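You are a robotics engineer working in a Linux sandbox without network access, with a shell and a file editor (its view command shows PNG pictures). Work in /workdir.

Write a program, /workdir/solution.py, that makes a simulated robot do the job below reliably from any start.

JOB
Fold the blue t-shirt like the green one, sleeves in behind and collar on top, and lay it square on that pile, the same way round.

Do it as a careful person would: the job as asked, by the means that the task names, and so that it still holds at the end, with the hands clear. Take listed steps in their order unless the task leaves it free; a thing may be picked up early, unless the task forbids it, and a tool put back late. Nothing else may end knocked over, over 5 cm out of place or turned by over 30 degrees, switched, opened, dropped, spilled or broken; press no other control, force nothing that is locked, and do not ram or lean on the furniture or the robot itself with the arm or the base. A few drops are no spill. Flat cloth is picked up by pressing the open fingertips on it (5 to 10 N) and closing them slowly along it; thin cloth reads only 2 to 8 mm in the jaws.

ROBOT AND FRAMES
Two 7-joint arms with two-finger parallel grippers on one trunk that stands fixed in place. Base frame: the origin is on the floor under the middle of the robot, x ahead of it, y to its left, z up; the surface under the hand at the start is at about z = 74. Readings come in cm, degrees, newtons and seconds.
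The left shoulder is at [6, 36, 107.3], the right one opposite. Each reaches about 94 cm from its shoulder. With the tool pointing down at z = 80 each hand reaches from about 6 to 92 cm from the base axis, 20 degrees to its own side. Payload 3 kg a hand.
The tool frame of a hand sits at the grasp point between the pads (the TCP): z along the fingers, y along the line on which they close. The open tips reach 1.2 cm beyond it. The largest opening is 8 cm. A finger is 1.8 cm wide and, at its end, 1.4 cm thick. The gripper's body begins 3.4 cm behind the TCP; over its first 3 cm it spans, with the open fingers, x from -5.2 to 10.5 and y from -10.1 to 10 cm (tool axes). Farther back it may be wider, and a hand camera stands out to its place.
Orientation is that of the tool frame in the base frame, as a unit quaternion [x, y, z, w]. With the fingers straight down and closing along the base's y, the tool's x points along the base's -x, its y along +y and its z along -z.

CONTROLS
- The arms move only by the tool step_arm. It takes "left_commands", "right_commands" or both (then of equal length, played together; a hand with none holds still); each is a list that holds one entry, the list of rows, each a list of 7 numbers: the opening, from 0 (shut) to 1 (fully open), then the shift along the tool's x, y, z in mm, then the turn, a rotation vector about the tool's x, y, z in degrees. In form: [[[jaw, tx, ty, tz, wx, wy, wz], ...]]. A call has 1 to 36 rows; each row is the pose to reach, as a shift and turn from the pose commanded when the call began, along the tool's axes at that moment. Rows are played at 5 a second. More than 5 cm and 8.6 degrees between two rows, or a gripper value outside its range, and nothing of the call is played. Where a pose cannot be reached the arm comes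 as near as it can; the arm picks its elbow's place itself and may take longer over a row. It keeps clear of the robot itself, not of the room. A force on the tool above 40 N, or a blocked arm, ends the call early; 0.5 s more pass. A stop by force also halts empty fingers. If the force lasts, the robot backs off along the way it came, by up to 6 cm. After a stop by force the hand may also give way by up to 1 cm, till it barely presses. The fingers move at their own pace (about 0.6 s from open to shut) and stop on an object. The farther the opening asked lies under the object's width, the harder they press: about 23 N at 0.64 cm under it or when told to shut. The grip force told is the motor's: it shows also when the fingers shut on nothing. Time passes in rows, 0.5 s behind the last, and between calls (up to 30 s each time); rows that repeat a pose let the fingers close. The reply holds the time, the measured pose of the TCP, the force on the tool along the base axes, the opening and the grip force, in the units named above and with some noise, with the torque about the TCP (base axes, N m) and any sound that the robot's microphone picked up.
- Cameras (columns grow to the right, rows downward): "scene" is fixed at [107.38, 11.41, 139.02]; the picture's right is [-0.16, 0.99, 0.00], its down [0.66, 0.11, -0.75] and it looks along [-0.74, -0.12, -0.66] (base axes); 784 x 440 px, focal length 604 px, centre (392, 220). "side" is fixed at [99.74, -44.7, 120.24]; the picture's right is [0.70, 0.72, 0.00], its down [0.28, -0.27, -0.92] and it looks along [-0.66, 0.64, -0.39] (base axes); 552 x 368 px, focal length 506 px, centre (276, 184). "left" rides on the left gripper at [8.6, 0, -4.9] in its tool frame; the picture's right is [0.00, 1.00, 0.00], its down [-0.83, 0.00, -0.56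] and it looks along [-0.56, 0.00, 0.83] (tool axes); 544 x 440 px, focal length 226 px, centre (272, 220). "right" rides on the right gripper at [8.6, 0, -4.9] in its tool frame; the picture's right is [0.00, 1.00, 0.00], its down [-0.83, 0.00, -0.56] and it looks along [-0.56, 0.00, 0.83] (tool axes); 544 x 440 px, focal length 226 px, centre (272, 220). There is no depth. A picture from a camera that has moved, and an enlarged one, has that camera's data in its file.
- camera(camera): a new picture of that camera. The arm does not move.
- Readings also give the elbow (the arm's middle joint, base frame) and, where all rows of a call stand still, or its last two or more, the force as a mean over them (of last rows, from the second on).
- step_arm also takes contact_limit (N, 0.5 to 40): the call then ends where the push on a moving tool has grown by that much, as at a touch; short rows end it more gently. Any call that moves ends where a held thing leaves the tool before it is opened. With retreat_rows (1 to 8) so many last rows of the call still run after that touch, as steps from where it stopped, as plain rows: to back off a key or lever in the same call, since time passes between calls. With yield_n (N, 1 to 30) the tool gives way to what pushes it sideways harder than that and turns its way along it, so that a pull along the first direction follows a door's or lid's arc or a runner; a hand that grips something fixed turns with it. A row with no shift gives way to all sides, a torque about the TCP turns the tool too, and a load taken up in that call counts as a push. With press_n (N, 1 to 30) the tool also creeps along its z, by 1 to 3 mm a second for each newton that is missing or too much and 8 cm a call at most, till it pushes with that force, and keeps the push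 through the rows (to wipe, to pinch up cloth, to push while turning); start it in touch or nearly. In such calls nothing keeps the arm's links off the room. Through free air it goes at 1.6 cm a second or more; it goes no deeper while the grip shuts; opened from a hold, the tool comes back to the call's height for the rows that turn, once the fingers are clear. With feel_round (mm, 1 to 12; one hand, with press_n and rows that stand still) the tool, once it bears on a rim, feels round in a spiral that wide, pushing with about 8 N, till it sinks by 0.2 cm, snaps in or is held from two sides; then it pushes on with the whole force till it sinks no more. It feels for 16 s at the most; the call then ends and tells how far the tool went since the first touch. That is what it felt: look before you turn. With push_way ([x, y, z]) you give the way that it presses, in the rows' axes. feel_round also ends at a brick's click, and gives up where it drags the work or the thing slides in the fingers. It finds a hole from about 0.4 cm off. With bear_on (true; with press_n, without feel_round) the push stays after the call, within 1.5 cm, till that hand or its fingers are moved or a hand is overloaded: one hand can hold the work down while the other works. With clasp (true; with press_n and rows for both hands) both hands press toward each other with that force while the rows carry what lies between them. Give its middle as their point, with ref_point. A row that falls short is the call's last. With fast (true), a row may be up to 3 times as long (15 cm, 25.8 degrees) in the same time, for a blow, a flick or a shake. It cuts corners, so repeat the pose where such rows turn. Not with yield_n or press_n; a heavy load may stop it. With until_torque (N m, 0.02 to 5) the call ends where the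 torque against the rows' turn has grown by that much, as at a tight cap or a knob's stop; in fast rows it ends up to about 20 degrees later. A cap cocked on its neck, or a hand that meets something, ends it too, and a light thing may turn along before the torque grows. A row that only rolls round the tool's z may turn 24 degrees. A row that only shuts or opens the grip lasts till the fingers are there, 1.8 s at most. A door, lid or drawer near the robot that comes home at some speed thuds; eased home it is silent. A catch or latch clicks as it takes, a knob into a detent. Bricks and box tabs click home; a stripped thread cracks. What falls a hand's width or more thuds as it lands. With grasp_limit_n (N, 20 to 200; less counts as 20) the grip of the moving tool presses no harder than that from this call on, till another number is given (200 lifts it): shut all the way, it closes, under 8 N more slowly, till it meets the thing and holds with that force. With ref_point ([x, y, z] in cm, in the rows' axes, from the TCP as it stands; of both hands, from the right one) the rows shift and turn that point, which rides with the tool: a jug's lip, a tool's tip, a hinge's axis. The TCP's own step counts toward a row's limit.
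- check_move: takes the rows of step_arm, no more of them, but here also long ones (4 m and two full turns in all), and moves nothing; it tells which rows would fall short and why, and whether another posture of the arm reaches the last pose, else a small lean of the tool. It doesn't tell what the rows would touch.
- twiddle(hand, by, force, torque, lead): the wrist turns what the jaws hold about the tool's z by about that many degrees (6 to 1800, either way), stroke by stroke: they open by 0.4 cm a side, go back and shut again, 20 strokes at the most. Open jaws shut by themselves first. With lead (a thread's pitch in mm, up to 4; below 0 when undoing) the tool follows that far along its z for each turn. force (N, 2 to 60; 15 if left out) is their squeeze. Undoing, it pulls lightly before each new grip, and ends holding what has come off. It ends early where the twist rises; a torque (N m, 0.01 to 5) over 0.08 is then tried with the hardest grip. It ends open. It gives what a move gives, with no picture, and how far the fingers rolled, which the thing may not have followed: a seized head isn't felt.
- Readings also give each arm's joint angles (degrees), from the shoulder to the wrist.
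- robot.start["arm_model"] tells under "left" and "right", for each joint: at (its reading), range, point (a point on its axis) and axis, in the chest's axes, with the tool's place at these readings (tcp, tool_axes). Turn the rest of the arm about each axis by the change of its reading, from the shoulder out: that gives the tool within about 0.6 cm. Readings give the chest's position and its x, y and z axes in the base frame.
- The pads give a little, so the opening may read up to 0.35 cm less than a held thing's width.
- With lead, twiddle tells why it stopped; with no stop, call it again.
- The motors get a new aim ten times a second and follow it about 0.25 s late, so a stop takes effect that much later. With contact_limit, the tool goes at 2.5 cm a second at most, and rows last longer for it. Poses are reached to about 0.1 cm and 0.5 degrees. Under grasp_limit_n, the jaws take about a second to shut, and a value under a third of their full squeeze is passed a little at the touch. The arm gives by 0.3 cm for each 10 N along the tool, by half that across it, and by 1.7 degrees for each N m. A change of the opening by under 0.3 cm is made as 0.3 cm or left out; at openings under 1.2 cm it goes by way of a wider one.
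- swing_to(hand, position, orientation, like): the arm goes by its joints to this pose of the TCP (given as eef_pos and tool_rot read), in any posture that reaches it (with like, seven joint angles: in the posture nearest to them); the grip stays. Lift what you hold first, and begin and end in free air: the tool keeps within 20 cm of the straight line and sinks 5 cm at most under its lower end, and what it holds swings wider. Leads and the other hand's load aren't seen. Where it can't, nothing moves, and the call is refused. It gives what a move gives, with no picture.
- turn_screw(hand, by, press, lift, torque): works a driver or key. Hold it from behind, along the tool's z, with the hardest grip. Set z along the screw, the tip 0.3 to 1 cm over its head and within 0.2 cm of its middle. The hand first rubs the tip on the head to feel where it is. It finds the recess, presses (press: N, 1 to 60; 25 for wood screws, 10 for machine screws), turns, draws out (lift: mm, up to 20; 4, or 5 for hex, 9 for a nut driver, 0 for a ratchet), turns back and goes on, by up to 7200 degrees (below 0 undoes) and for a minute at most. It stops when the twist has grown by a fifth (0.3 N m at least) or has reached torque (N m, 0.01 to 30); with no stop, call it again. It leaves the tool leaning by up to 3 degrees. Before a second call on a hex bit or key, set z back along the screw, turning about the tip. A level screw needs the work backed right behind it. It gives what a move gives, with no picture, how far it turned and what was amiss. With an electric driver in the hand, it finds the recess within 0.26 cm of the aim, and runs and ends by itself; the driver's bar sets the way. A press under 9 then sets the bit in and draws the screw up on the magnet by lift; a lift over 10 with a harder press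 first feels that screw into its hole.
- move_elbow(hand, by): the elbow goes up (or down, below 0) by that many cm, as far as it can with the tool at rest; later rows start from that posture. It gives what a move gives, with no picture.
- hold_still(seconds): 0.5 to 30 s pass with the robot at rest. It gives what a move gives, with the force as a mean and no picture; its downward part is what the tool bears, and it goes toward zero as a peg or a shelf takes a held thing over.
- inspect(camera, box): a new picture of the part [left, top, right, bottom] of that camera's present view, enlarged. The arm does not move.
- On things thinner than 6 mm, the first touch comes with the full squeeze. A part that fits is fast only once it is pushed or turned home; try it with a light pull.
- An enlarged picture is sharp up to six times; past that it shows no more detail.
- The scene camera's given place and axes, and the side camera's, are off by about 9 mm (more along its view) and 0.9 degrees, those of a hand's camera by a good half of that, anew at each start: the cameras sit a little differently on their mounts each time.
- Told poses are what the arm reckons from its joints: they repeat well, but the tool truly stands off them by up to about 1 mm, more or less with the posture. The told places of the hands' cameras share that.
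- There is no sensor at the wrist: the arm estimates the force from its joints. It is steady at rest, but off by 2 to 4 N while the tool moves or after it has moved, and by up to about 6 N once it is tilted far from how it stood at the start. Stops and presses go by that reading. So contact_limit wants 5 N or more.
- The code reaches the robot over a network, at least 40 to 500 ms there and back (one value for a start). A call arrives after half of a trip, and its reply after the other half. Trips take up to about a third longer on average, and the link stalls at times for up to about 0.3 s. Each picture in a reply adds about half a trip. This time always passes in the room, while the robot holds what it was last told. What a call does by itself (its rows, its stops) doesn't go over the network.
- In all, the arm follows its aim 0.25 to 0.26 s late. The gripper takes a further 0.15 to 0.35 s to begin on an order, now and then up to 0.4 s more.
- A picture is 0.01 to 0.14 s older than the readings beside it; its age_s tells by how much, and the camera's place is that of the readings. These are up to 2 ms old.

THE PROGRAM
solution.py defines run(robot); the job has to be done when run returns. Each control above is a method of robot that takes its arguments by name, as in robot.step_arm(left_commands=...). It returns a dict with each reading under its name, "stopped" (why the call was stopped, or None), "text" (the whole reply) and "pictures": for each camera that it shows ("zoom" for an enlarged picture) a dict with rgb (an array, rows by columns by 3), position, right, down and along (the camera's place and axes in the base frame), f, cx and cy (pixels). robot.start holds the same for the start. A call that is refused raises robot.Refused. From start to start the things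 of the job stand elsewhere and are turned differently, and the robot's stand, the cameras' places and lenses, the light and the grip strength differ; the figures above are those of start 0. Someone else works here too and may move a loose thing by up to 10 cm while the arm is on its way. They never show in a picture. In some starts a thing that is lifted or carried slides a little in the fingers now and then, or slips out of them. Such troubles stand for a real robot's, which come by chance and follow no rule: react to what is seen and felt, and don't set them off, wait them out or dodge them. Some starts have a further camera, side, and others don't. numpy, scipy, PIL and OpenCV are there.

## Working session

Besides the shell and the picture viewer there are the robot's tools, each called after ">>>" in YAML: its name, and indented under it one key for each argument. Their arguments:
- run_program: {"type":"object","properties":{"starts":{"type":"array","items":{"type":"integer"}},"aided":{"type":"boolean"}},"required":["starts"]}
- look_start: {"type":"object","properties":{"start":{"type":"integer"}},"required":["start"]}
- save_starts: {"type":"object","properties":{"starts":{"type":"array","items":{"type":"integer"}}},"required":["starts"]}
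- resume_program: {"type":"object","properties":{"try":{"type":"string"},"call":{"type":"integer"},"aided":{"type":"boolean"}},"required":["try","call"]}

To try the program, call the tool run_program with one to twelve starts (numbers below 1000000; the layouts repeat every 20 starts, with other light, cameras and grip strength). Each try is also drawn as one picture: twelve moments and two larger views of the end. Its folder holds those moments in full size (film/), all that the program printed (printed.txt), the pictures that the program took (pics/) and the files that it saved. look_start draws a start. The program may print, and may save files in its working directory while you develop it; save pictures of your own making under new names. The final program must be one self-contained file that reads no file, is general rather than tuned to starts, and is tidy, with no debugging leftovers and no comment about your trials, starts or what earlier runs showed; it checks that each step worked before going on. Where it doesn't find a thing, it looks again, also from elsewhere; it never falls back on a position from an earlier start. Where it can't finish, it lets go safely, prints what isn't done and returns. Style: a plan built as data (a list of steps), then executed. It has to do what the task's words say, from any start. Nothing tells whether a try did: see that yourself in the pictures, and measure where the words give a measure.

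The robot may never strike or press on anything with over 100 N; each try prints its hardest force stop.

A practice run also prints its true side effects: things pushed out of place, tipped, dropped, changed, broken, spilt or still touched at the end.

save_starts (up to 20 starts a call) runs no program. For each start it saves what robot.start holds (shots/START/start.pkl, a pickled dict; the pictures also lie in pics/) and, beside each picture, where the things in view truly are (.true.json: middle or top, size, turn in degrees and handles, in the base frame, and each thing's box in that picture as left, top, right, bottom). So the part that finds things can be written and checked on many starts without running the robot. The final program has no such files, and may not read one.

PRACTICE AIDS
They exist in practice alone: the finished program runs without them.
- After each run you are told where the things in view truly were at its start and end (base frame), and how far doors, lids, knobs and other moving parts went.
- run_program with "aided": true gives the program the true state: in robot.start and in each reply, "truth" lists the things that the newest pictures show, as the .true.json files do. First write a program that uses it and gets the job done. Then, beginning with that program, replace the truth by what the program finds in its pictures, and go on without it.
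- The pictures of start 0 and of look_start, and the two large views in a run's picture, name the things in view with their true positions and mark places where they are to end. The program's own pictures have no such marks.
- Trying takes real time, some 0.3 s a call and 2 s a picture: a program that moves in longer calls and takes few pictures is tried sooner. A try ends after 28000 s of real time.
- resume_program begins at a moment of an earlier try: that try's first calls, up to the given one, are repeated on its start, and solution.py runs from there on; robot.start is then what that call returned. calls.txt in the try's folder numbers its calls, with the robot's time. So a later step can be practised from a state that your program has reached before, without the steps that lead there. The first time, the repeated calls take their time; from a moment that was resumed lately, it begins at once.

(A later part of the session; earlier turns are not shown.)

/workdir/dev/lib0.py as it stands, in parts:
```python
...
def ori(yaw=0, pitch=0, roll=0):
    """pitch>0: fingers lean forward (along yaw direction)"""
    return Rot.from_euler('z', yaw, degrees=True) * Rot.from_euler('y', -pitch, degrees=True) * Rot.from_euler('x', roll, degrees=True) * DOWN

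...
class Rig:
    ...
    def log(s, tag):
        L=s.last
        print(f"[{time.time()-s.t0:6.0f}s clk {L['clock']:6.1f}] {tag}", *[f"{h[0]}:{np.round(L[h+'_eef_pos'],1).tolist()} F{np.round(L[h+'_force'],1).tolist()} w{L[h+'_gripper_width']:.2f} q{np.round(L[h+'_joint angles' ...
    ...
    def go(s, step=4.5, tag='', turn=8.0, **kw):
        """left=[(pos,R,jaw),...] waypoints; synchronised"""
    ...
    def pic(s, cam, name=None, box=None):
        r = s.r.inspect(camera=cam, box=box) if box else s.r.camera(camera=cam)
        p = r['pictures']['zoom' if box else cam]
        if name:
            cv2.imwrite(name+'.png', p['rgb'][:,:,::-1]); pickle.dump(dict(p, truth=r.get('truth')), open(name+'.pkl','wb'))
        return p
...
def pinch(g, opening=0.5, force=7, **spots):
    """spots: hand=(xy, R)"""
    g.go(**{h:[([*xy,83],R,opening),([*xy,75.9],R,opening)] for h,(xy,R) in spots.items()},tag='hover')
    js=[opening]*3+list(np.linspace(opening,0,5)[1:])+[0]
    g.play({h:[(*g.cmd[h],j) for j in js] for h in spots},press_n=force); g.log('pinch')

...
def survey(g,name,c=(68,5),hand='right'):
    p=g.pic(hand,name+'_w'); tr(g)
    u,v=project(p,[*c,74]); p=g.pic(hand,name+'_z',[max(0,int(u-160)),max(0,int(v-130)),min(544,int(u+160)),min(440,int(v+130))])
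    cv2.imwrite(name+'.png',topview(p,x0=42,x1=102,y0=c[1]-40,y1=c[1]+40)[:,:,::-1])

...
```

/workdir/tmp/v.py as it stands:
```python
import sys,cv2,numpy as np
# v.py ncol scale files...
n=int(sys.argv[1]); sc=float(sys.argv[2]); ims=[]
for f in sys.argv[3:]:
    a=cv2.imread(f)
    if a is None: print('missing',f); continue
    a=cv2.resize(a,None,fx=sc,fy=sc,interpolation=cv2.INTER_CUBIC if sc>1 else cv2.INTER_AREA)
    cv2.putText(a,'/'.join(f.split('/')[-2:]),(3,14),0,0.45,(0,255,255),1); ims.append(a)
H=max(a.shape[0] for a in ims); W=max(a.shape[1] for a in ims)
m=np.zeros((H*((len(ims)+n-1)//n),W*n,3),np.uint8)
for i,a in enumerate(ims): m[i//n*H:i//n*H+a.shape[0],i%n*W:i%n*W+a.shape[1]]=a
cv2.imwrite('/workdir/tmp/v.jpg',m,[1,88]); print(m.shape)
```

```bash
cd /workdir; cat dev/lib0.py; echo ------; cat dev/e10.py; ls runs; ls dev
```

```text
import time, pickle
import numpy as np, cv2
from scipy.spatial.transform import Rotation as Rot, Slerp

DOWN = Rot.from_quat([0, 1, 0, 0])
def ori(yaw=0, pitch=0, roll=0):
    """pitch>0: fingers lean forward (along yaw direction)"""
    return Rot.from_euler('z', yaw, degrees=True) * Rot.from_euler('y', -pitch, degrees=True) * Rot.from_euler('x', roll, degrees=True) * DOWN

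import builtins
_f=open('log.txt','w')
def print(*a,**k): builtins.print(*a,file=_f,flush=True)
class Rig:
    def __init__(s, robot):
        s.r = robot; s.last = robot.start; s.t0=time.time(); s.n=0
        s.jaw = {h: (1.0 if s.last[h+'_gripper_width']>7.5 else (0.0 if s.last[h+'_gripper_width']<1.2 else s.last[h+'_gripper_width']/8)) for h in ('left','right')}
        s.cmd = {}
        s.sync()
    def sync(s, hands=('left','right')):
        for h in hands: s.cmd[h] = s.pose(h)
    def pose(s, h):
        return np.array(s.last[h+'_eef_pos'], float), Rot.from_quat(s.last[h+'_tool_rot'])
    def log(s, tag):
        L=s.last
        print(f"[{time.time()-s.t0:6.0f}s clk {L['clock']:6.1f}] {tag}", *[f"{h[0]}:{np.round(L[h+'_eef_pos'],1).tolist()} F{np.round(L[h+'_force'],1).tolist()} w{L[h+'_gripper_width']:.2f} q{np.round(L[h+'_joint angles']).astype(int).tolist()}".replace(' ','') for h in ('left','right')], L['stopped'] or '', *[l[:200] for l in L['text'].split('\n') if ':' not in l[:45] and 'joints allow' not in l], flush=True)
    def play(s, tracks, **kw):
        n = max(len(t) for t in tracks.values())
        tracks = {h: t + [t[-1]]*(n-len(t)) for h,t in tracks.items()}
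        for i in range(0, n, 36):
            args = {}
            for h,t in tracks.items():
                p0,R0 = s.cmd[h]
                args[h+'_commands'] = [[[float(j), *map(float,R0.inv().apply(p-p0)*10), *map(float,(R0.inv()*R).as_rotvec(degrees=True))] for p,R,j in t[i:i+36]]]
            s.last = s.r.step_arm(**args, **kw)
            for h,t in tracks.items():
                p,R,j = t[i:i+36][-1]
                s.jaw[h]=j; s.cmd[h]=(p,R)
                q,Q=s.pose(h)
                if s.last['stopped'] or 'press_n' in kw or np.linalg.norm(q-p)>0.8: s.sync([h])
            if s.last['stopped']: break
        return s.last
    def go(s, step=4.5, tag='', turn=8.0, **kw):
        """left=[(pos,R,jaw),...] waypoints; synchronised"""
        ways = {h: kw.pop(h) for h in ('left','right') if h in kw}
        ways = {h: (w if isinstance(w,list) else [w]) for h,w in ways.items()}
        cur = {h: (*s.cmd[h], s.jaw[h]) for h in ways}
        tracks = {h: [] for h in ways}
        for k in range(max(len(w) for w in ways.values())):
            nxt={}
            for h,w in ways.items():
                p,R,j = (tuple(w[min(k,len(w)-1)])+(None,None))[:3]
                nxt[h]=(cur[h][0] if p is None else np.array(p,float), cur[h][1] if R is None else R, cur[h][2] if j is None else j)
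            n = max(max(np.linalg.norm(nxt[h][0]-cur[h][0])/step, np.degrees((cur[h][1].inv()*nxt[h][1]).magnitude())/turn) for h in ways)
            n = max(1,int(np.ceil(n)))
            for h in ways:
                rv=(cur[h][1].inv()*nxt[h][1]).as_rotvec()
                for i in range(1,n+1):
                    a=i/n
                    tracks[h].append((cur[h][0]*(1-a)+nxt[h][0]*a, cur[h][1]*Rot.from_rotvec(rv*a), cur[h][2]*(1-a)+nxt[h][2]*a))
            cur=nxt
        s.play(tracks, **kw); s.log(tag)
        return s.last
    def pic(s, cam, name=None, box=None):
        r = s.r.inspect(camera=cam, box=box) if box else s.r.camera(camera=cam)
        p = r['pictures']['zoom' if box else cam]
        if name:
            cv2.imwrite(name+'.png', p['rgb'][:,:,::-1]); pickle.dump(dict(p, truth=r.get('truth')), open(name+'.pkl','wb'))
        return p
def project(p, X):
    d=np.asarray(X,float)-p['position']; z=d@p['along']
    return np.stack([p['cx']+p['f']*(d@p['right'])/z, p['cy']+p['f']*(d@p['down'])/z],-1)
def blue(r):
    for t in r.get('truth') or []:
        if t['name']=='blue t-shirt': return t
def tr(g):
    t=blue(g.last); print('   truth', t and (t['own_corners'], t['neck'], t['lies_open'])); return t
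def topview(p, z=74.3, x0=40, x1=110, y0=-60, y1=60, res=0.125):
    xs=np.arange(x1,x0,-res); ys=np.arange(y1,y0,-res)
    X,Y=np.meshgrid(xs,ys,indexing='ij')
    uv=project(p,np.stack([X,Y,np.full_like(X,z)],-1)).astype(np.float32)
    return cv2.remap(p['rgb'],uv[...,0]-0.5,uv[...,1]-0.5,cv2.INTER_CUBIC)
def pinch(g, opening=0.5, force=7, **spots):
    """spots: hand=(xy, R)"""
    g.go(**{h:[([*xy,83],R,opening),([*xy,75.9],R,opening)] for h,(xy,R) in spots.items()},tag='hover')
    js=[opening]*3+list(np.linspace(opening,0,5)[1:])+[0]
    g.play({h:[(*g.cmd[h],j) for j in js] for h in spots},press_n=force); g.log('pinch')

def ori2(spin, lean=0, toward=0):
    """jaws' yaw spin; fingers leaning by lean toward the azimuth toward"""
    a=np.radians(toward)
    return Rot.from_rotvec(np.radians(lean)*np.array([np.sin(a),-np.cos(a),0]))*Rot.from_euler('z',spin,degrees=True)*DOWN
def survey(g,name,c=(68,5),hand='right'):
    p=g.pic(hand,name+'_w'); tr(g)
    u,v=project(p,[*c,74]); p=g.pic(hand,name+'_z',[max(0,int(u-160)),max(0,int(v-130)),min(544,int(u+160)),min(440,int(v+130))])
    cv2.imwrite(name+'.png',topview(p,x0=42,x1=102,y0=c[1]-40,y1=c[1]+40)[:,:,::-1])

SH={'left':np.array([6,36.]),'right':np.array([6,-36.])}
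def azi(h,p): d=np.array(p[:2],float)-SH[h]; return np.degrees(np.arctan2(d[1],d[0]))
def P(h,p,lean=0,spin=None,jaw=None):
    a=azi(h,p); return (np.array(p,float),ori2(a if spin is None else spin,lean,a),jaw)
def Lp(*a,**k): return P('left',*a,**k)
def Rp(*a,**k): return P('right',*a,**k)
def swing(g,h,w):
    a=azi(h,w[0])*(-1 if h=='left' else 1)
    g.last=g.r.swing_to(hand=h,position=list(map(float,w[0])),orientation=list(map(float,w[1].as_quat())),like=[a-35,25,35,100,-20,60,0]); g.sync([h]); g.log('swing')
def check(g,**ways):
    args={}
    for h,w in ways.items():
        p0,R0=g.cmd[h]
        args[h+'_commands']=[[[0.5,*map(float,R0.inv().apply(np.array(p)-p0)*10),*map(float,(R0.inv()*R).as_rotvec(degrees=True))] for p,R,*_ in w]]
    return g.r.check_move(**args)
------
def run(robot):
    g=Rig(robot)
    yl,yr=13.0,-4.0
    g.go(left=[([68,22,100],ori(-90,10))],right=[([68,-12,100],ori(90,10))],tag='turn')
    pinch(g,opening=0.4,left=((71,yl),ori(-90,15)),right=((71,yr),ori(90,15)))
    w=lambda x,z,j=None:dict(left=([x,yl+0.2,z],None,j),right=([x,yr-0.2,z],None,j))
    def seq(*ws): return {h:[a[h] for a in ws] for h in ('left','right')}
    g.go(**seq(w(71,100),w(79,99),w(79,99),w(79,99)),step=3,tag='lift')
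    g.pic('side','l_side'); g.pic('scene','l_scene'); tr(g)
    g.go(**seq(w(79,96),w(60,77.5),w(58,76.5),w(58,76.5,0.4),w(58,86)),step=2.5,tag='lay')
    g.go(left=[Lp([55,35,105],0,-60)],right=[([60,-10,112],ori(45,-5),1)],tag='away')
    survey(g,'pk')
    g.log('end')
002_start0
003_start0
004_start0
005_start0
006_start0
007_start0
008_start0
009_start0
010_start0
011_start0
011_start1
011_start2
011_start3
012_start0
e1.py
e10.py
e2.py
e3.py
e4.py
e5.py
e6.py
e7.py
e8.py
e9.py
lib0.py
```

```bash
cd /workdir; for i in 4 5 6 7 8 9; do echo "--- e$i"; cat dev/e$i.py; done
```

```text
--- e4
def run(robot):
    g=Rig(robot)
    t=tr(g)
    oc=np.array(t['own_corners']); k=int(np.argmin(oc[:,2])); c=oc[k]+[0,0,1.5]
    R=ori(50,90); a=R.apply([0,0,1])
    g.go(right=[(c-a*15,R,1.0)],tag='pre')
    g.pic('right','pre')
    c=np.array(tr(g)['own_corners'][k])+[0,0,1.5]
    g.go(right=[(c+a*0.8,R,1.0),(None,None,0)],tag='grasp')
    tr(g)
    L=np.linalg.norm(g.pose('left')[0]-g.pose('right')[0]); print('L',L)
    h=L/2
    g.go(left=[([58,8+h*0.7,115+h*0.7],ori(-60,60)),([46,5+h,110],ori(-80,45))],right=[([58,2-h*0.7,115-h*0.7],ori(60,70)),([46,5-h,110],ori(80,45))],tag='stretch')
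    g.pic('scene','h1'); tr(g)
    g.go(left=[([44,5+h,82],),([80,5+h,79],ori(-50,35)),([80,5+h,77],),(None,None,1),([60,35,110],ori(0))],right=[([44,5-h,82],),([80,5-h,79],ori(50,35)),([80,5-h,77],),(None,None,1),([60,-10,118],ori(0,-20))],tag='lay')
    p=g.pic('right','laid'); t=tr(g)
    cv2.imwrite('top.png',topview(p)[:,:,::-1])
    g.log('end')
--- e5
def run(robot):
    g=Rig(robot)
    pinch(g,left=((54.8,18.0),ori(-80,15)),right=((79,-16),ori(30,20)))
    tr(g)
    h=22
    g.go(left=[([54.8,18,88],),([56,5+h,118],ori(-75,40)),([46,5+h,115],ori(-80,45))],right=[([79,-16,88],),([62,5-h,118],ori(70,40)),([46,5-h,115],ori(80,45))],tag='stretch')
    g.pic('scene','h1'); tr(g)
    g.go(left=[([44,5+h,82],),([82,5+h,79],ori(-50,35)),([82,5+h,77],),(None,None,1),([60,35,110],ori(0))],right=[([44,5-h,82],),([82,5-h,79],ori(50,35)),([82,5-h,77],),(None,None,1),([60,-5,118],ori(0,-20))],tag='lay')
    p=g.pic('right','laid'); t=tr(g)
    u,v=project(p,[68,5,74]); p=g.pic('right','zoom',[int(u-150),int(v-120),int(u+150),int(v+120)])
    cv2.imwrite('top.png',topview(p)[:,:,::-1])
    g.log('end')
--- e6
def run(robot):
    g=Rig(robot)
    swing(g,'right',Rp([54,0,100])); swing(g,'left',Lp([70,30,100]))
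    pinch(g,opening=0.4,left=((82.0,26.5),Lp((82,26.5),12)[1]),right=((54,19),Rp((54,19),10)[1]))
    tr(g)
    h=15.2; y=8
    g.go(left=[([81.5,26,90],),Lp([72,y+h*0.9,118],25),Lp([46,y+h,122],25)],right=[([54,19,90],),Rp([58,y-h*0.8,118],25),Rp([46,y-h,122],25)],tag='stretch')
    g.pic('scene','h1'); tr(g)
    g.go(left=[Lp([44,y+h,84],10),Lp([84,y+h,80],20),Lp([84,y+h,77],20),(None,None,0.5),Lp([60,35,110],0)],right=[Rp([44,y-h,84],10),Rp([84,y-h,80],20),Rp([84,y-h,77],20),(None,None,0.5),([58,-5,115],ori(0,-15),1)],tag='lay')
    survey(g,'top')
    g.log('end')
--- e7
def run(robot):
    g=Rig(robot)
    swing(g,'right',Rp([54,-10,100])); swing(g,'left',Lp([58,25,100]))
    pinch(g,opening=0.4,left=((54,19.2),ori(0)),right=((54.7,-7.8),ori(0)))
    tr(g)
    h=13.2; y=5
    g.go(left=[([54,19.2,90],),Lp([66,y+h,122],35,0),Lp([88,y+h,122],60,0)],right=[([54.7,-7.8,90],),Rp([66,y-h,122],35,0),Rp([88,y-h,122],60,0)],tag='lift')
    g.pic('scene','h1'); tr(g)
    g.go(left=[Lp([91,y+h,117],65,0),Lp([52,y+h,77],0,0),(None,None,0.5),Lp([60,35,110],0)],right=[Rp([91,y-h,117],65,0),Rp([52,y-h,77],0,0),(None,None,0.5),([62,-5,112],ori(0,-5),1)],tag='lay')
    survey(g,'top')
    g.log('end')
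--- e8
def tuck(g,far,near,xf,xn,yf,s,name):
    # s=+1: left flap
    pinch(g,opening=0.4,**{far:((xf,yf),P(far,(xf,yf),20)[1]),near:((xn,yf),ori(0,20))})
    tr(g)
    H=12
    f=lambda y,z,l:P(far,[xf,y,z],l)
    n=lambda y,z,l:([xn-0.5,y,z],ori(0,l),None)
    g.go(**{far:[f(yf-s*2,80.5,25),f(yf-s*H,75.5+H,45)],near:[n(yf-s*2,80.5,25),n(yf-s*H,75.5+H,35)]},step=3,tag='lift')
    g.pic('side',name+'_side')
    g.go(**{h:[w(yf-s*2,77.5,20),w(yf+s*0.5,76.2,20),(None,None,0.4),w(yf+s*0.5,84,20)] for h,w in ((far,f),(near,n))},step=3,tag='lay')
    g.go(left=[Lp([60,35,105],0)],right=[([62,-5,112],ori(0,-5),1)],tag='away')
    survey(g,name)
def run(robot):
    g=Rig(robot)
    swing(g,'right',Rp([75,-20,100],10)); swing(g,'left',Lp([48,15,100],0,0))
    tuck(g,'right','left',84.5,53,-4.0,-1,'t2')
    pinch(g,opening=0.5,right=((71.0,5.0),ori(90)))
    g.go(right=[([71,5,101],)],step=3,tag='lift')
    g.pic('side','l_side'); g.pic('scene','l_scene'); tr(g)
    c=np.array([69.5,-39.8]); a=np.radians(-24); u=np.array([np.cos(a),np.sin(a)])
    f=c+u*11.4; n=c-u*10
    g.go(right=[([72,0,105],),([*f,104],ori(66)),([*f,104],),([*f,104],),([*f,104],)],step=3,tag='carry')
    g.pic('side','c_side'); tr(g)
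    g.go(right=[([*f,100],),([*n,80.8],),(None,None,0.4),([*n,90],),([60,-35,112],ori(0,-15),1)],step=2.5,tag='lay')
    survey(g,'fin',(68,-35))
    g.log('end')
--- e9
def run(robot):
    g=Rig(robot)
    first=True
    for far,near,s in (('left','right',1),('right','left',-1)):
        swing(g,near,P(near,[48,-s*15,100],0,0)); swing(g,far,P(far,[75,s*25,100],10))
        for xn in (53,58):
          for y in (0,5,10,15,20,25):
            yf=s*y; xf=6+np.sqrt(84.8**2-(36-y)**2); out=[]
            az=azi(near,(xn,yf))
            for nm,R in (('v',ori(0)),('p20',ori(0,20)),('r20',ori(az,20)),('h20',ori(az/2,20)),('x',ori(s*90,0)),('x20',ori(s*90,20))):
                r=check(g,**{far:[P(far,[xf,yf,84],20),P(far,[xf,yf,75.5],20)],near:[([xn,yf,84],R),([xn,yf,75.5],R)]})
                if first: print(r.keys(), r['text']); first=False
                t=r['text']
                out.append(nm+':'+('MEET' if 'meet' in t else 'short' if 'short' in t else 'ok'))
            print(far,xn,y,round(xf,1),out)
    print(t)
    g.log('end')
```

>>> resume_program:
  try: "012_start0"
  call: 63
  aided: true

```text
start 0: the program ran to its end; ended at 193 s after 10 calls; force stops 0; side effects: none; picture: runs/013_start0/film.png
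truly, at the start (base frame, cm): blue t-shirt middle [68.2, 2.8, 76.6], its own corners (two of the hem, then the upper outer ends) [[70.1, 2.5, 74.1], [65.6, 7.4, 74.1], [62.8, 10.6, 74.5], [76.1, -3.2, 74.1]], the middle of its top edge [66.0, 14.0, 74.1], 24% lying open; folded green t-shirt middle [67.4, -37.0, 77.1], turned -96.0 degrees; folded grey t-shirt middle [68.4, -37.3, 75.0], turned -99.0 degrees
truly, at the end (base frame, cm): blue t-shirt middle [67.7, 4.9, 75.5], its own corners (two of the hem, then the upper outer ends) [[75.1, 15.7, 75.4], [72.0, -4.9, 74.2], [74.7, -3.1, 75.9], [71.2, 7.1, 74.9]], the middle of its top edge [78.0, 7.5, 74.4], 34% lying open; tub middle [85.0, 45.5, 76.5], turned -90.0 degrees
```

```bash
cd /workdir; cat runs/013_start0/log.txt | cut -c1-330; python tmp/v.py 2 1 runs/013_start0/l_side.png runs/013_start0/l_scene.png runs/013_start0/pk.png runs/013_start0/pk_z.png
```

```text
[     3s clk  167.6] turn l:[68.0,22.0,100.0]F[1.9,0.8,-0.2]w3.20q[5,18,6,106,10,55,-85] r:[68.0,-11.9,100.0]F[-0.3,0.3,1.0]w7.99q[-15,28,39,100,-9,55,-65] 
[     8s clk  170.0] hover l:[70.9,13.0,75.9]F[1.3,-1.3,1.5]w3.20q[10,49,9,95,14,33,-86] r:[71.0,-3.9,75.9]F[0.5,-1.3,2.1]w3.16q[0,59,29,85,-18,36,-61] 
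[    61s clk  178.1] pinch l:[71.0,12.8,75.8]F[1.2,-0.8,7.1]w0.83q[10,50,9,94,14,33,-86] r:[71.0,-3.8,75.8]F[0.0,-1.3,7.0]w0.24q[0,60,29,85,-18,36,-61] 
[    86s clk  182.6] lift l:[78.9,13.1,98.4]F[2.1,0.2,-0.7]w0.82q[8,43,9,69,9,64,-79] r:[78.8,-4.3,98.6]F[-2.5,1.7,-1.1]w0.24q[3,54,33,57,-13,68,-64] 
   truth ([[78.0, 14.4, 75.2], [71.7, -4.4, 77.3], [76.8, -2.7, 80.2], [78.1, 7.1, 83.5]], [80.4, 7.0, 76.9], 0.15)
[   118s clk  188.7] lay l:[57.9,13.2,85.4]F[0.2,-0.8,-0.9]w3.21q[6,22,16,127,18,27,-85] r:[57.8,-4.2,85.6]F[-1.7,2.2,0.2]w3.23q[-10,33,39,120,-14,27,-55] 
[   121s clk  191.8] away l:[55.1,35.0,104.5]F[0.6,-0.6,-0.3]w3.21q[-2,-8,3,132,1,56,-60] r:[59.9,-10.1,111.5]F[-0.6,1.5,2.6]w7.99q[-5,12,35,98,-8,77,-14] 
   truth ([[75.1, 15.7, 75.4], [72.0, -4.9, 74.2], [74.7, -3.1, 75.9], [71.2, 7.1, 74.9]], [78.0, 7.5, 74.4], 0.34)
[   123s clk  191.8] end l:[55.1,35.0,104.5]F[0.6,-0.6,-0.3]w3.21q[-2,-8,3,132,1,56,-60] r:[59.9,-10.1,111.5]F[-0.6,1.5,2.6]w7.99q[-5,12,35,98,-8,77,-14] 
(960, 1568, 3)
```

View /workdir/tmp/v.jpg

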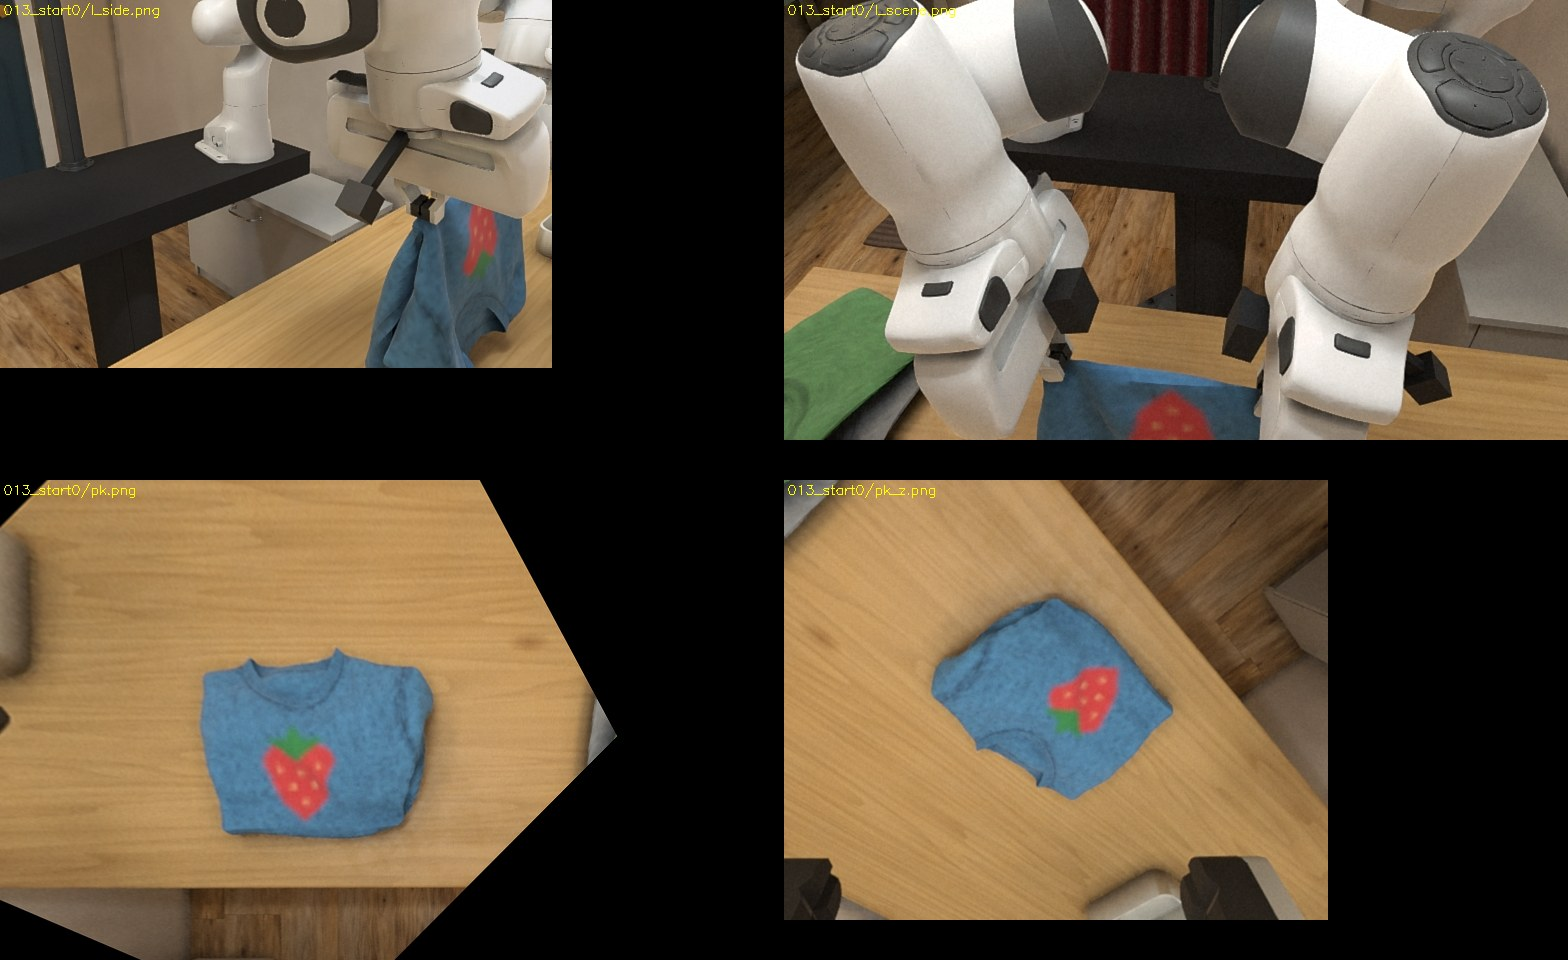

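```bash
cd /workdir; ls runs/00[4-9]_start0/*.png runs/01[02]_start0/*.png; python tmp/v.py 3 0.8 runs/005_start0/top.png runs/006_start0/top.png runs/008_start0/top.png runs/009_start0/top.png runs/010_start0/t1.png runs/012_start0/t2.png; cat runs/012_start0/calls.txt | cut -c1-60 | tail -50
```

```text
runs/004_start0/film.png
runs/004_start0/h1.png
runs/004_start0/laid.png
runs/005_start0/film.png
runs/005_start0/h1.png
runs/005_start0/laid.png
runs/005_start0/pre.png
runs/005_start0/top.png
runs/006_start0/film.png
runs/006_start0/h1.png
runs/006_start0/laid.png
runs/006_start0/top.png
runs/006_start0/zoom.png
runs/007_start0/film.png
runs/007_start0/h1.png
runs/007_start0/top_w.png
runs/008_start0/film.png
runs/008_start0/h1.png
runs/008_start0/top.png
runs/008_start0/top_w.png
runs/008_start0/top_z.png
runs/009_start0/film.png
runs/009_start0/h1.png
runs/009_start0/top.png
runs/009_start0/top_w.png
runs/009_start0/top_z.png
runs/010_start0/film.png
runs/010_start0/t1.png
runs/010_start0/t1_scene.png
runs/010_start0/t1_side.png
runs/010_start0/t1_w.png
runs/010_start0/t1_z.png
runs/010_start0/t2.png
runs/010_start0/t2_scene.png
runs/010_start0/t2_side.png
runs/010_start0/t2_w.png
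runs/010_start0/t2_z.png
runs/012_start0/c_side.png
runs/012_start0/film.png
runs/012_start0/fin.png
runs/012_start0/fin_w.png
runs/012_start0/fin_z.png
runs/012_start0/l_scene.png
runs/012_start0/l_side.png
runs/012_start0/t2.png
runs/012_start0/t2_side.png
runs/012_start0/t2_w.png
runs/012_start0/t2_z.png
(896, 2304, 3)
24 48.3 s step_arm
25 51.5 s step_arm
26 52.0 s camera
27 60.0 s step_arm
28 60.4 s camera
29 64.2 s step_arm
30 72.4 s step_arm
31 76.3 s step_arm
32 76.7 s camera
33 84.9 s step_arm
34 85.3 s camera
35 85.9 s inspect
36 91.1 s swing_to
37 95.9 s swing_to
38 98.2 s step_arm
39 101.9 s step_arm
40 106.4 s step_arm
41 106.8 s camera
42 113.5 s step_arm
43 113.9 s camera
44 114.5 s inspect
45 120.5 s step_arm
46 128.9 s step_arm
47 131.3 s step_arm
48 131.7 s camera
49 132.3 s camera
50 136.7 s step_arm
51 139.4 s step_arm
52 139.8 s camera
53 140.4 s inspect
54 143.0 s swing_to
55 145.9 s swing_to
56 148.6 s step_arm
57 152.6 s step_arm
58 155.7 s step_arm
59 156.1 s camera
60 159.8 s step_arm
61 163.0 s step_arm
62 163.4 s camera
63 164.1 s inspect
64 168.1 s step_arm
65 176.1 s step_arm
66 178.8 s step_arm
67 179.2 s camera
68 179.8 s camera
69 186.0 s step_arm
70 186.5 s camera
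71 193.8 s step_arm
72 194.4 s camera
73 195.0 s inspect
```

View /workdir/tmp/v.jpg

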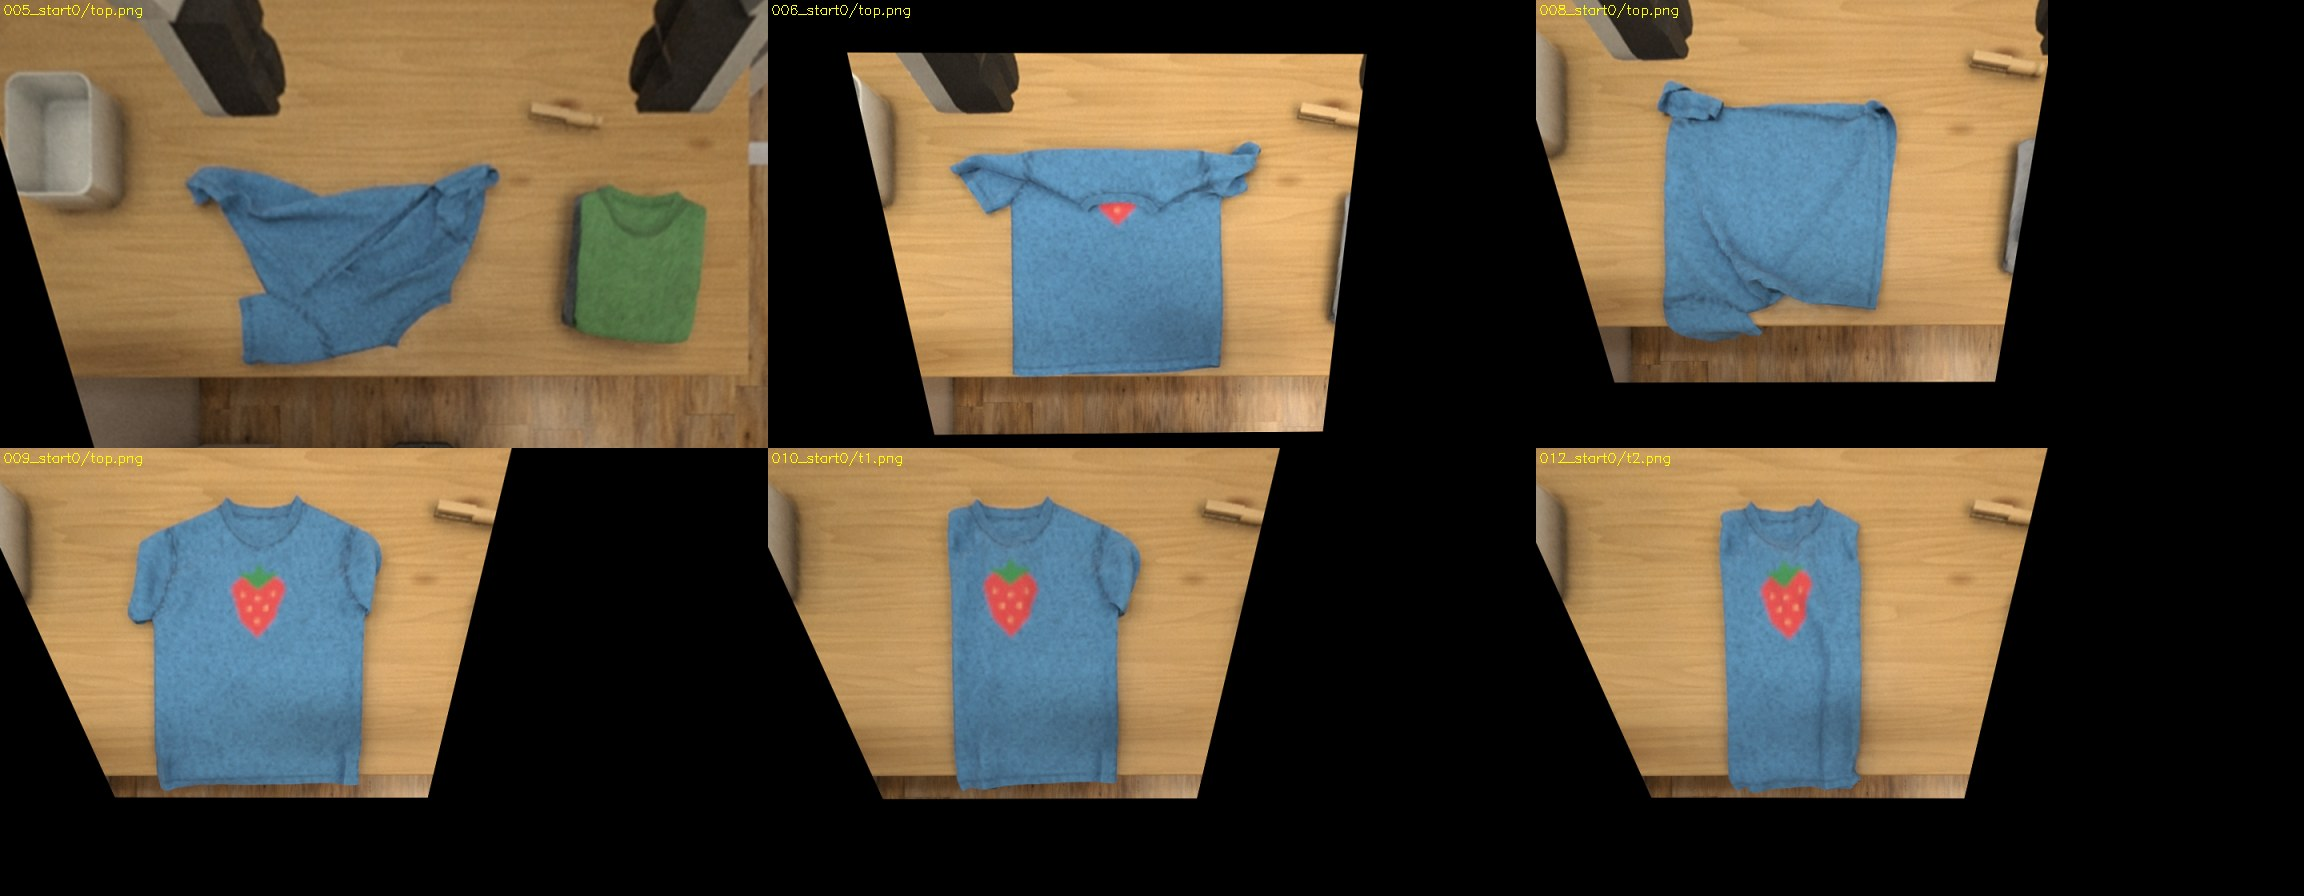

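```bash
cd /workdir; ls runs | tail -3
```

```text
011_start3
012_start0
013_start0
```

```bash
cd /workdir; cat > dev/e11.py <<'EOF'
def run(robot):
    g=Rig(robot)
    g.go(right=[([68,-6,100],ori(0,0))],tag='turn')
    pinch(g,opening=0.4,right=((68,-5.5),ori(0,0)))
    g.go(right=[([68,-7,77],),([68,-15,77],)],step=2,tag='drag')
    g.pic('scene','a_scene'); g.pic('side','a_side')
    g.go(right=[([68,-22,84],),([68,-28,84],)],step=2,tag='drag')
    g.pic('scene','b_scene'); g.pic('side','b_side')
    g.go(right=[([68,-38,83],),([68,-47,81],),(None,None,0.4),([68,-47,90],),([60,-35,112],ori(0,-15),1)],step=2,tag='drag')
    g.pic('scene','c_scene'); g.pic('side','c_side')
    survey(g,'pk',(68,-35))
    g.log('end')
EOF
cat dev/lib0.py dev/e11.py > solution.py
```

```text
(no output)
```

>>> resume_program:
  try: "013_start0"
  call: 73
  aided: true

```text
start 0: the program ran to its end; ended at 224 s after 14 calls; force stops 0; side effects: none; picture: runs/014_start0/film.png
truly, at the start (base frame, cm): blue t-shirt middle [68.2, 2.8, 76.6], its own corners (two of the hem, then the upper outer ends) [[70.1, 2.5, 74.1], [65.6, 7.4, 74.1], [62.8, 10.6, 74.5], [76.1, -3.2, 74.1]], the middle of its top edge [66.0, 14.0, 74.1], 24% lying open; folded green t-shirt middle [67.4, -37.0, 77.1], turned -96.0 degrees; folded grey t-shirt middle [68.4, -37.3, 75.0], turned -99.0 degrees
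truly, at the end (base frame, cm): blue t-shirt middle [67.9, -31.9, 78.0], its own corners (two of the hem, then the upper outer ends) [[70.3, -13.5, 74.7], [73.2, -28.0, 74.9], [74.5, -42.8, 79.3], [71.2, -25.1, 74.9]], the middle of its top edge [77.4, -34.0, 78.3], 37% lying open; folded green t-shirt middle [69.4, -40.3, 77.1], turned -113.0 degrees; folded grey t-shirt middle [68.5, -37.6, 75.0], turned -100.0 degrees; tub middle [85.0, 45.5, 76.5], turned -90.0 degrees
```

```bash
cd /workdir; cat runs/014_start0/log.txt | cut -c1-330; d=runs/014_start0; python tmp/v.py 3 0.85 $d/a_scene.png $d/b_scene.png $d/c_scene.png $d/a_side.png $d/b_side.png $d/pk.png
```

```text
[     3s clk  196.0] turn l:[55.2,35.0,104.5]F[0.4,0.2,0.1]w3.21q[-2,-8,3,132,1,56,-60] r:[67.9,-6.0,100.1]F[-1.2,1.8,1.3]w7.99q[5,30,25,89,-14,64,34] 
[     8s clk  198.1] hover l:[55.2,35.0,104.5]F[-0.1,-0.2,0.3]w3.21q[-2,-8,3,132,1,56,-60] r:[67.9,-5.5,76.1]F[-1.7,0.1,2.7]w3.16q[10,52,19,90,-22,42,39] 
[    69s clk  205.8] pinch l:[55.2,35.0,104.5]F[-0.3,-0.3,0.6]w3.21q[-2,-8,3,132,1,56,-60] r:[67.9,-5.5,75.9]F[-1.9,1.0,7.0]w0.85q[10,52,19,90,-22,42,39] 
[    88s clk  208.2] drag l:[55.2,35.0,104.5]F[0.0,-0.4,-0.2]w3.21q[-2,-8,3,132,1,56,-60] r:[67.9,-15.1,76.8]F[-1.9,1.5,0.0]w0.49q[2,46,18,100,-22,37,32] 
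[   121s clk  212.9] drag l:[55.2,35.0,104.5]F[0.1,-0.8,-0.3]w3.21q[-2,-8,3,132,1,56,-60] r:[67.9,-28.0,83.7]F[-1.1,1.0,0.6]w0.49q[-11,34,19,110,-17,39,18] 
[   171s clk  221.7] drag l:[55.2,35.0,104.5]F[0.4,-0.6,0.7]w3.21q[-2,-8,3,132,1,56,-60] r:[59.9,-35.0,111.7]F[-1.0,0.3,0.5]w7.99q[-24,7,27,102,-3,87,3] 
   truth ([[70.3, -13.5, 74.7], [73.2, -28.0, 74.9], [74.5, -42.8, 79.3], [71.2, -25.1, 74.9]], [77.4, -34.0, 78.3], 0.37)
[   177s clk  221.7] end l:[55.2,35.0,104.5]F[0.4,-0.6,0.7]w3.21q[-2,-8,3,132,1,56,-60] r:[59.9,-35.0,111.7]F[-1.0,0.3,0.5]w7.99q[-24,7,27,102,-3,87,3] 
(816, 1998, 3)
```

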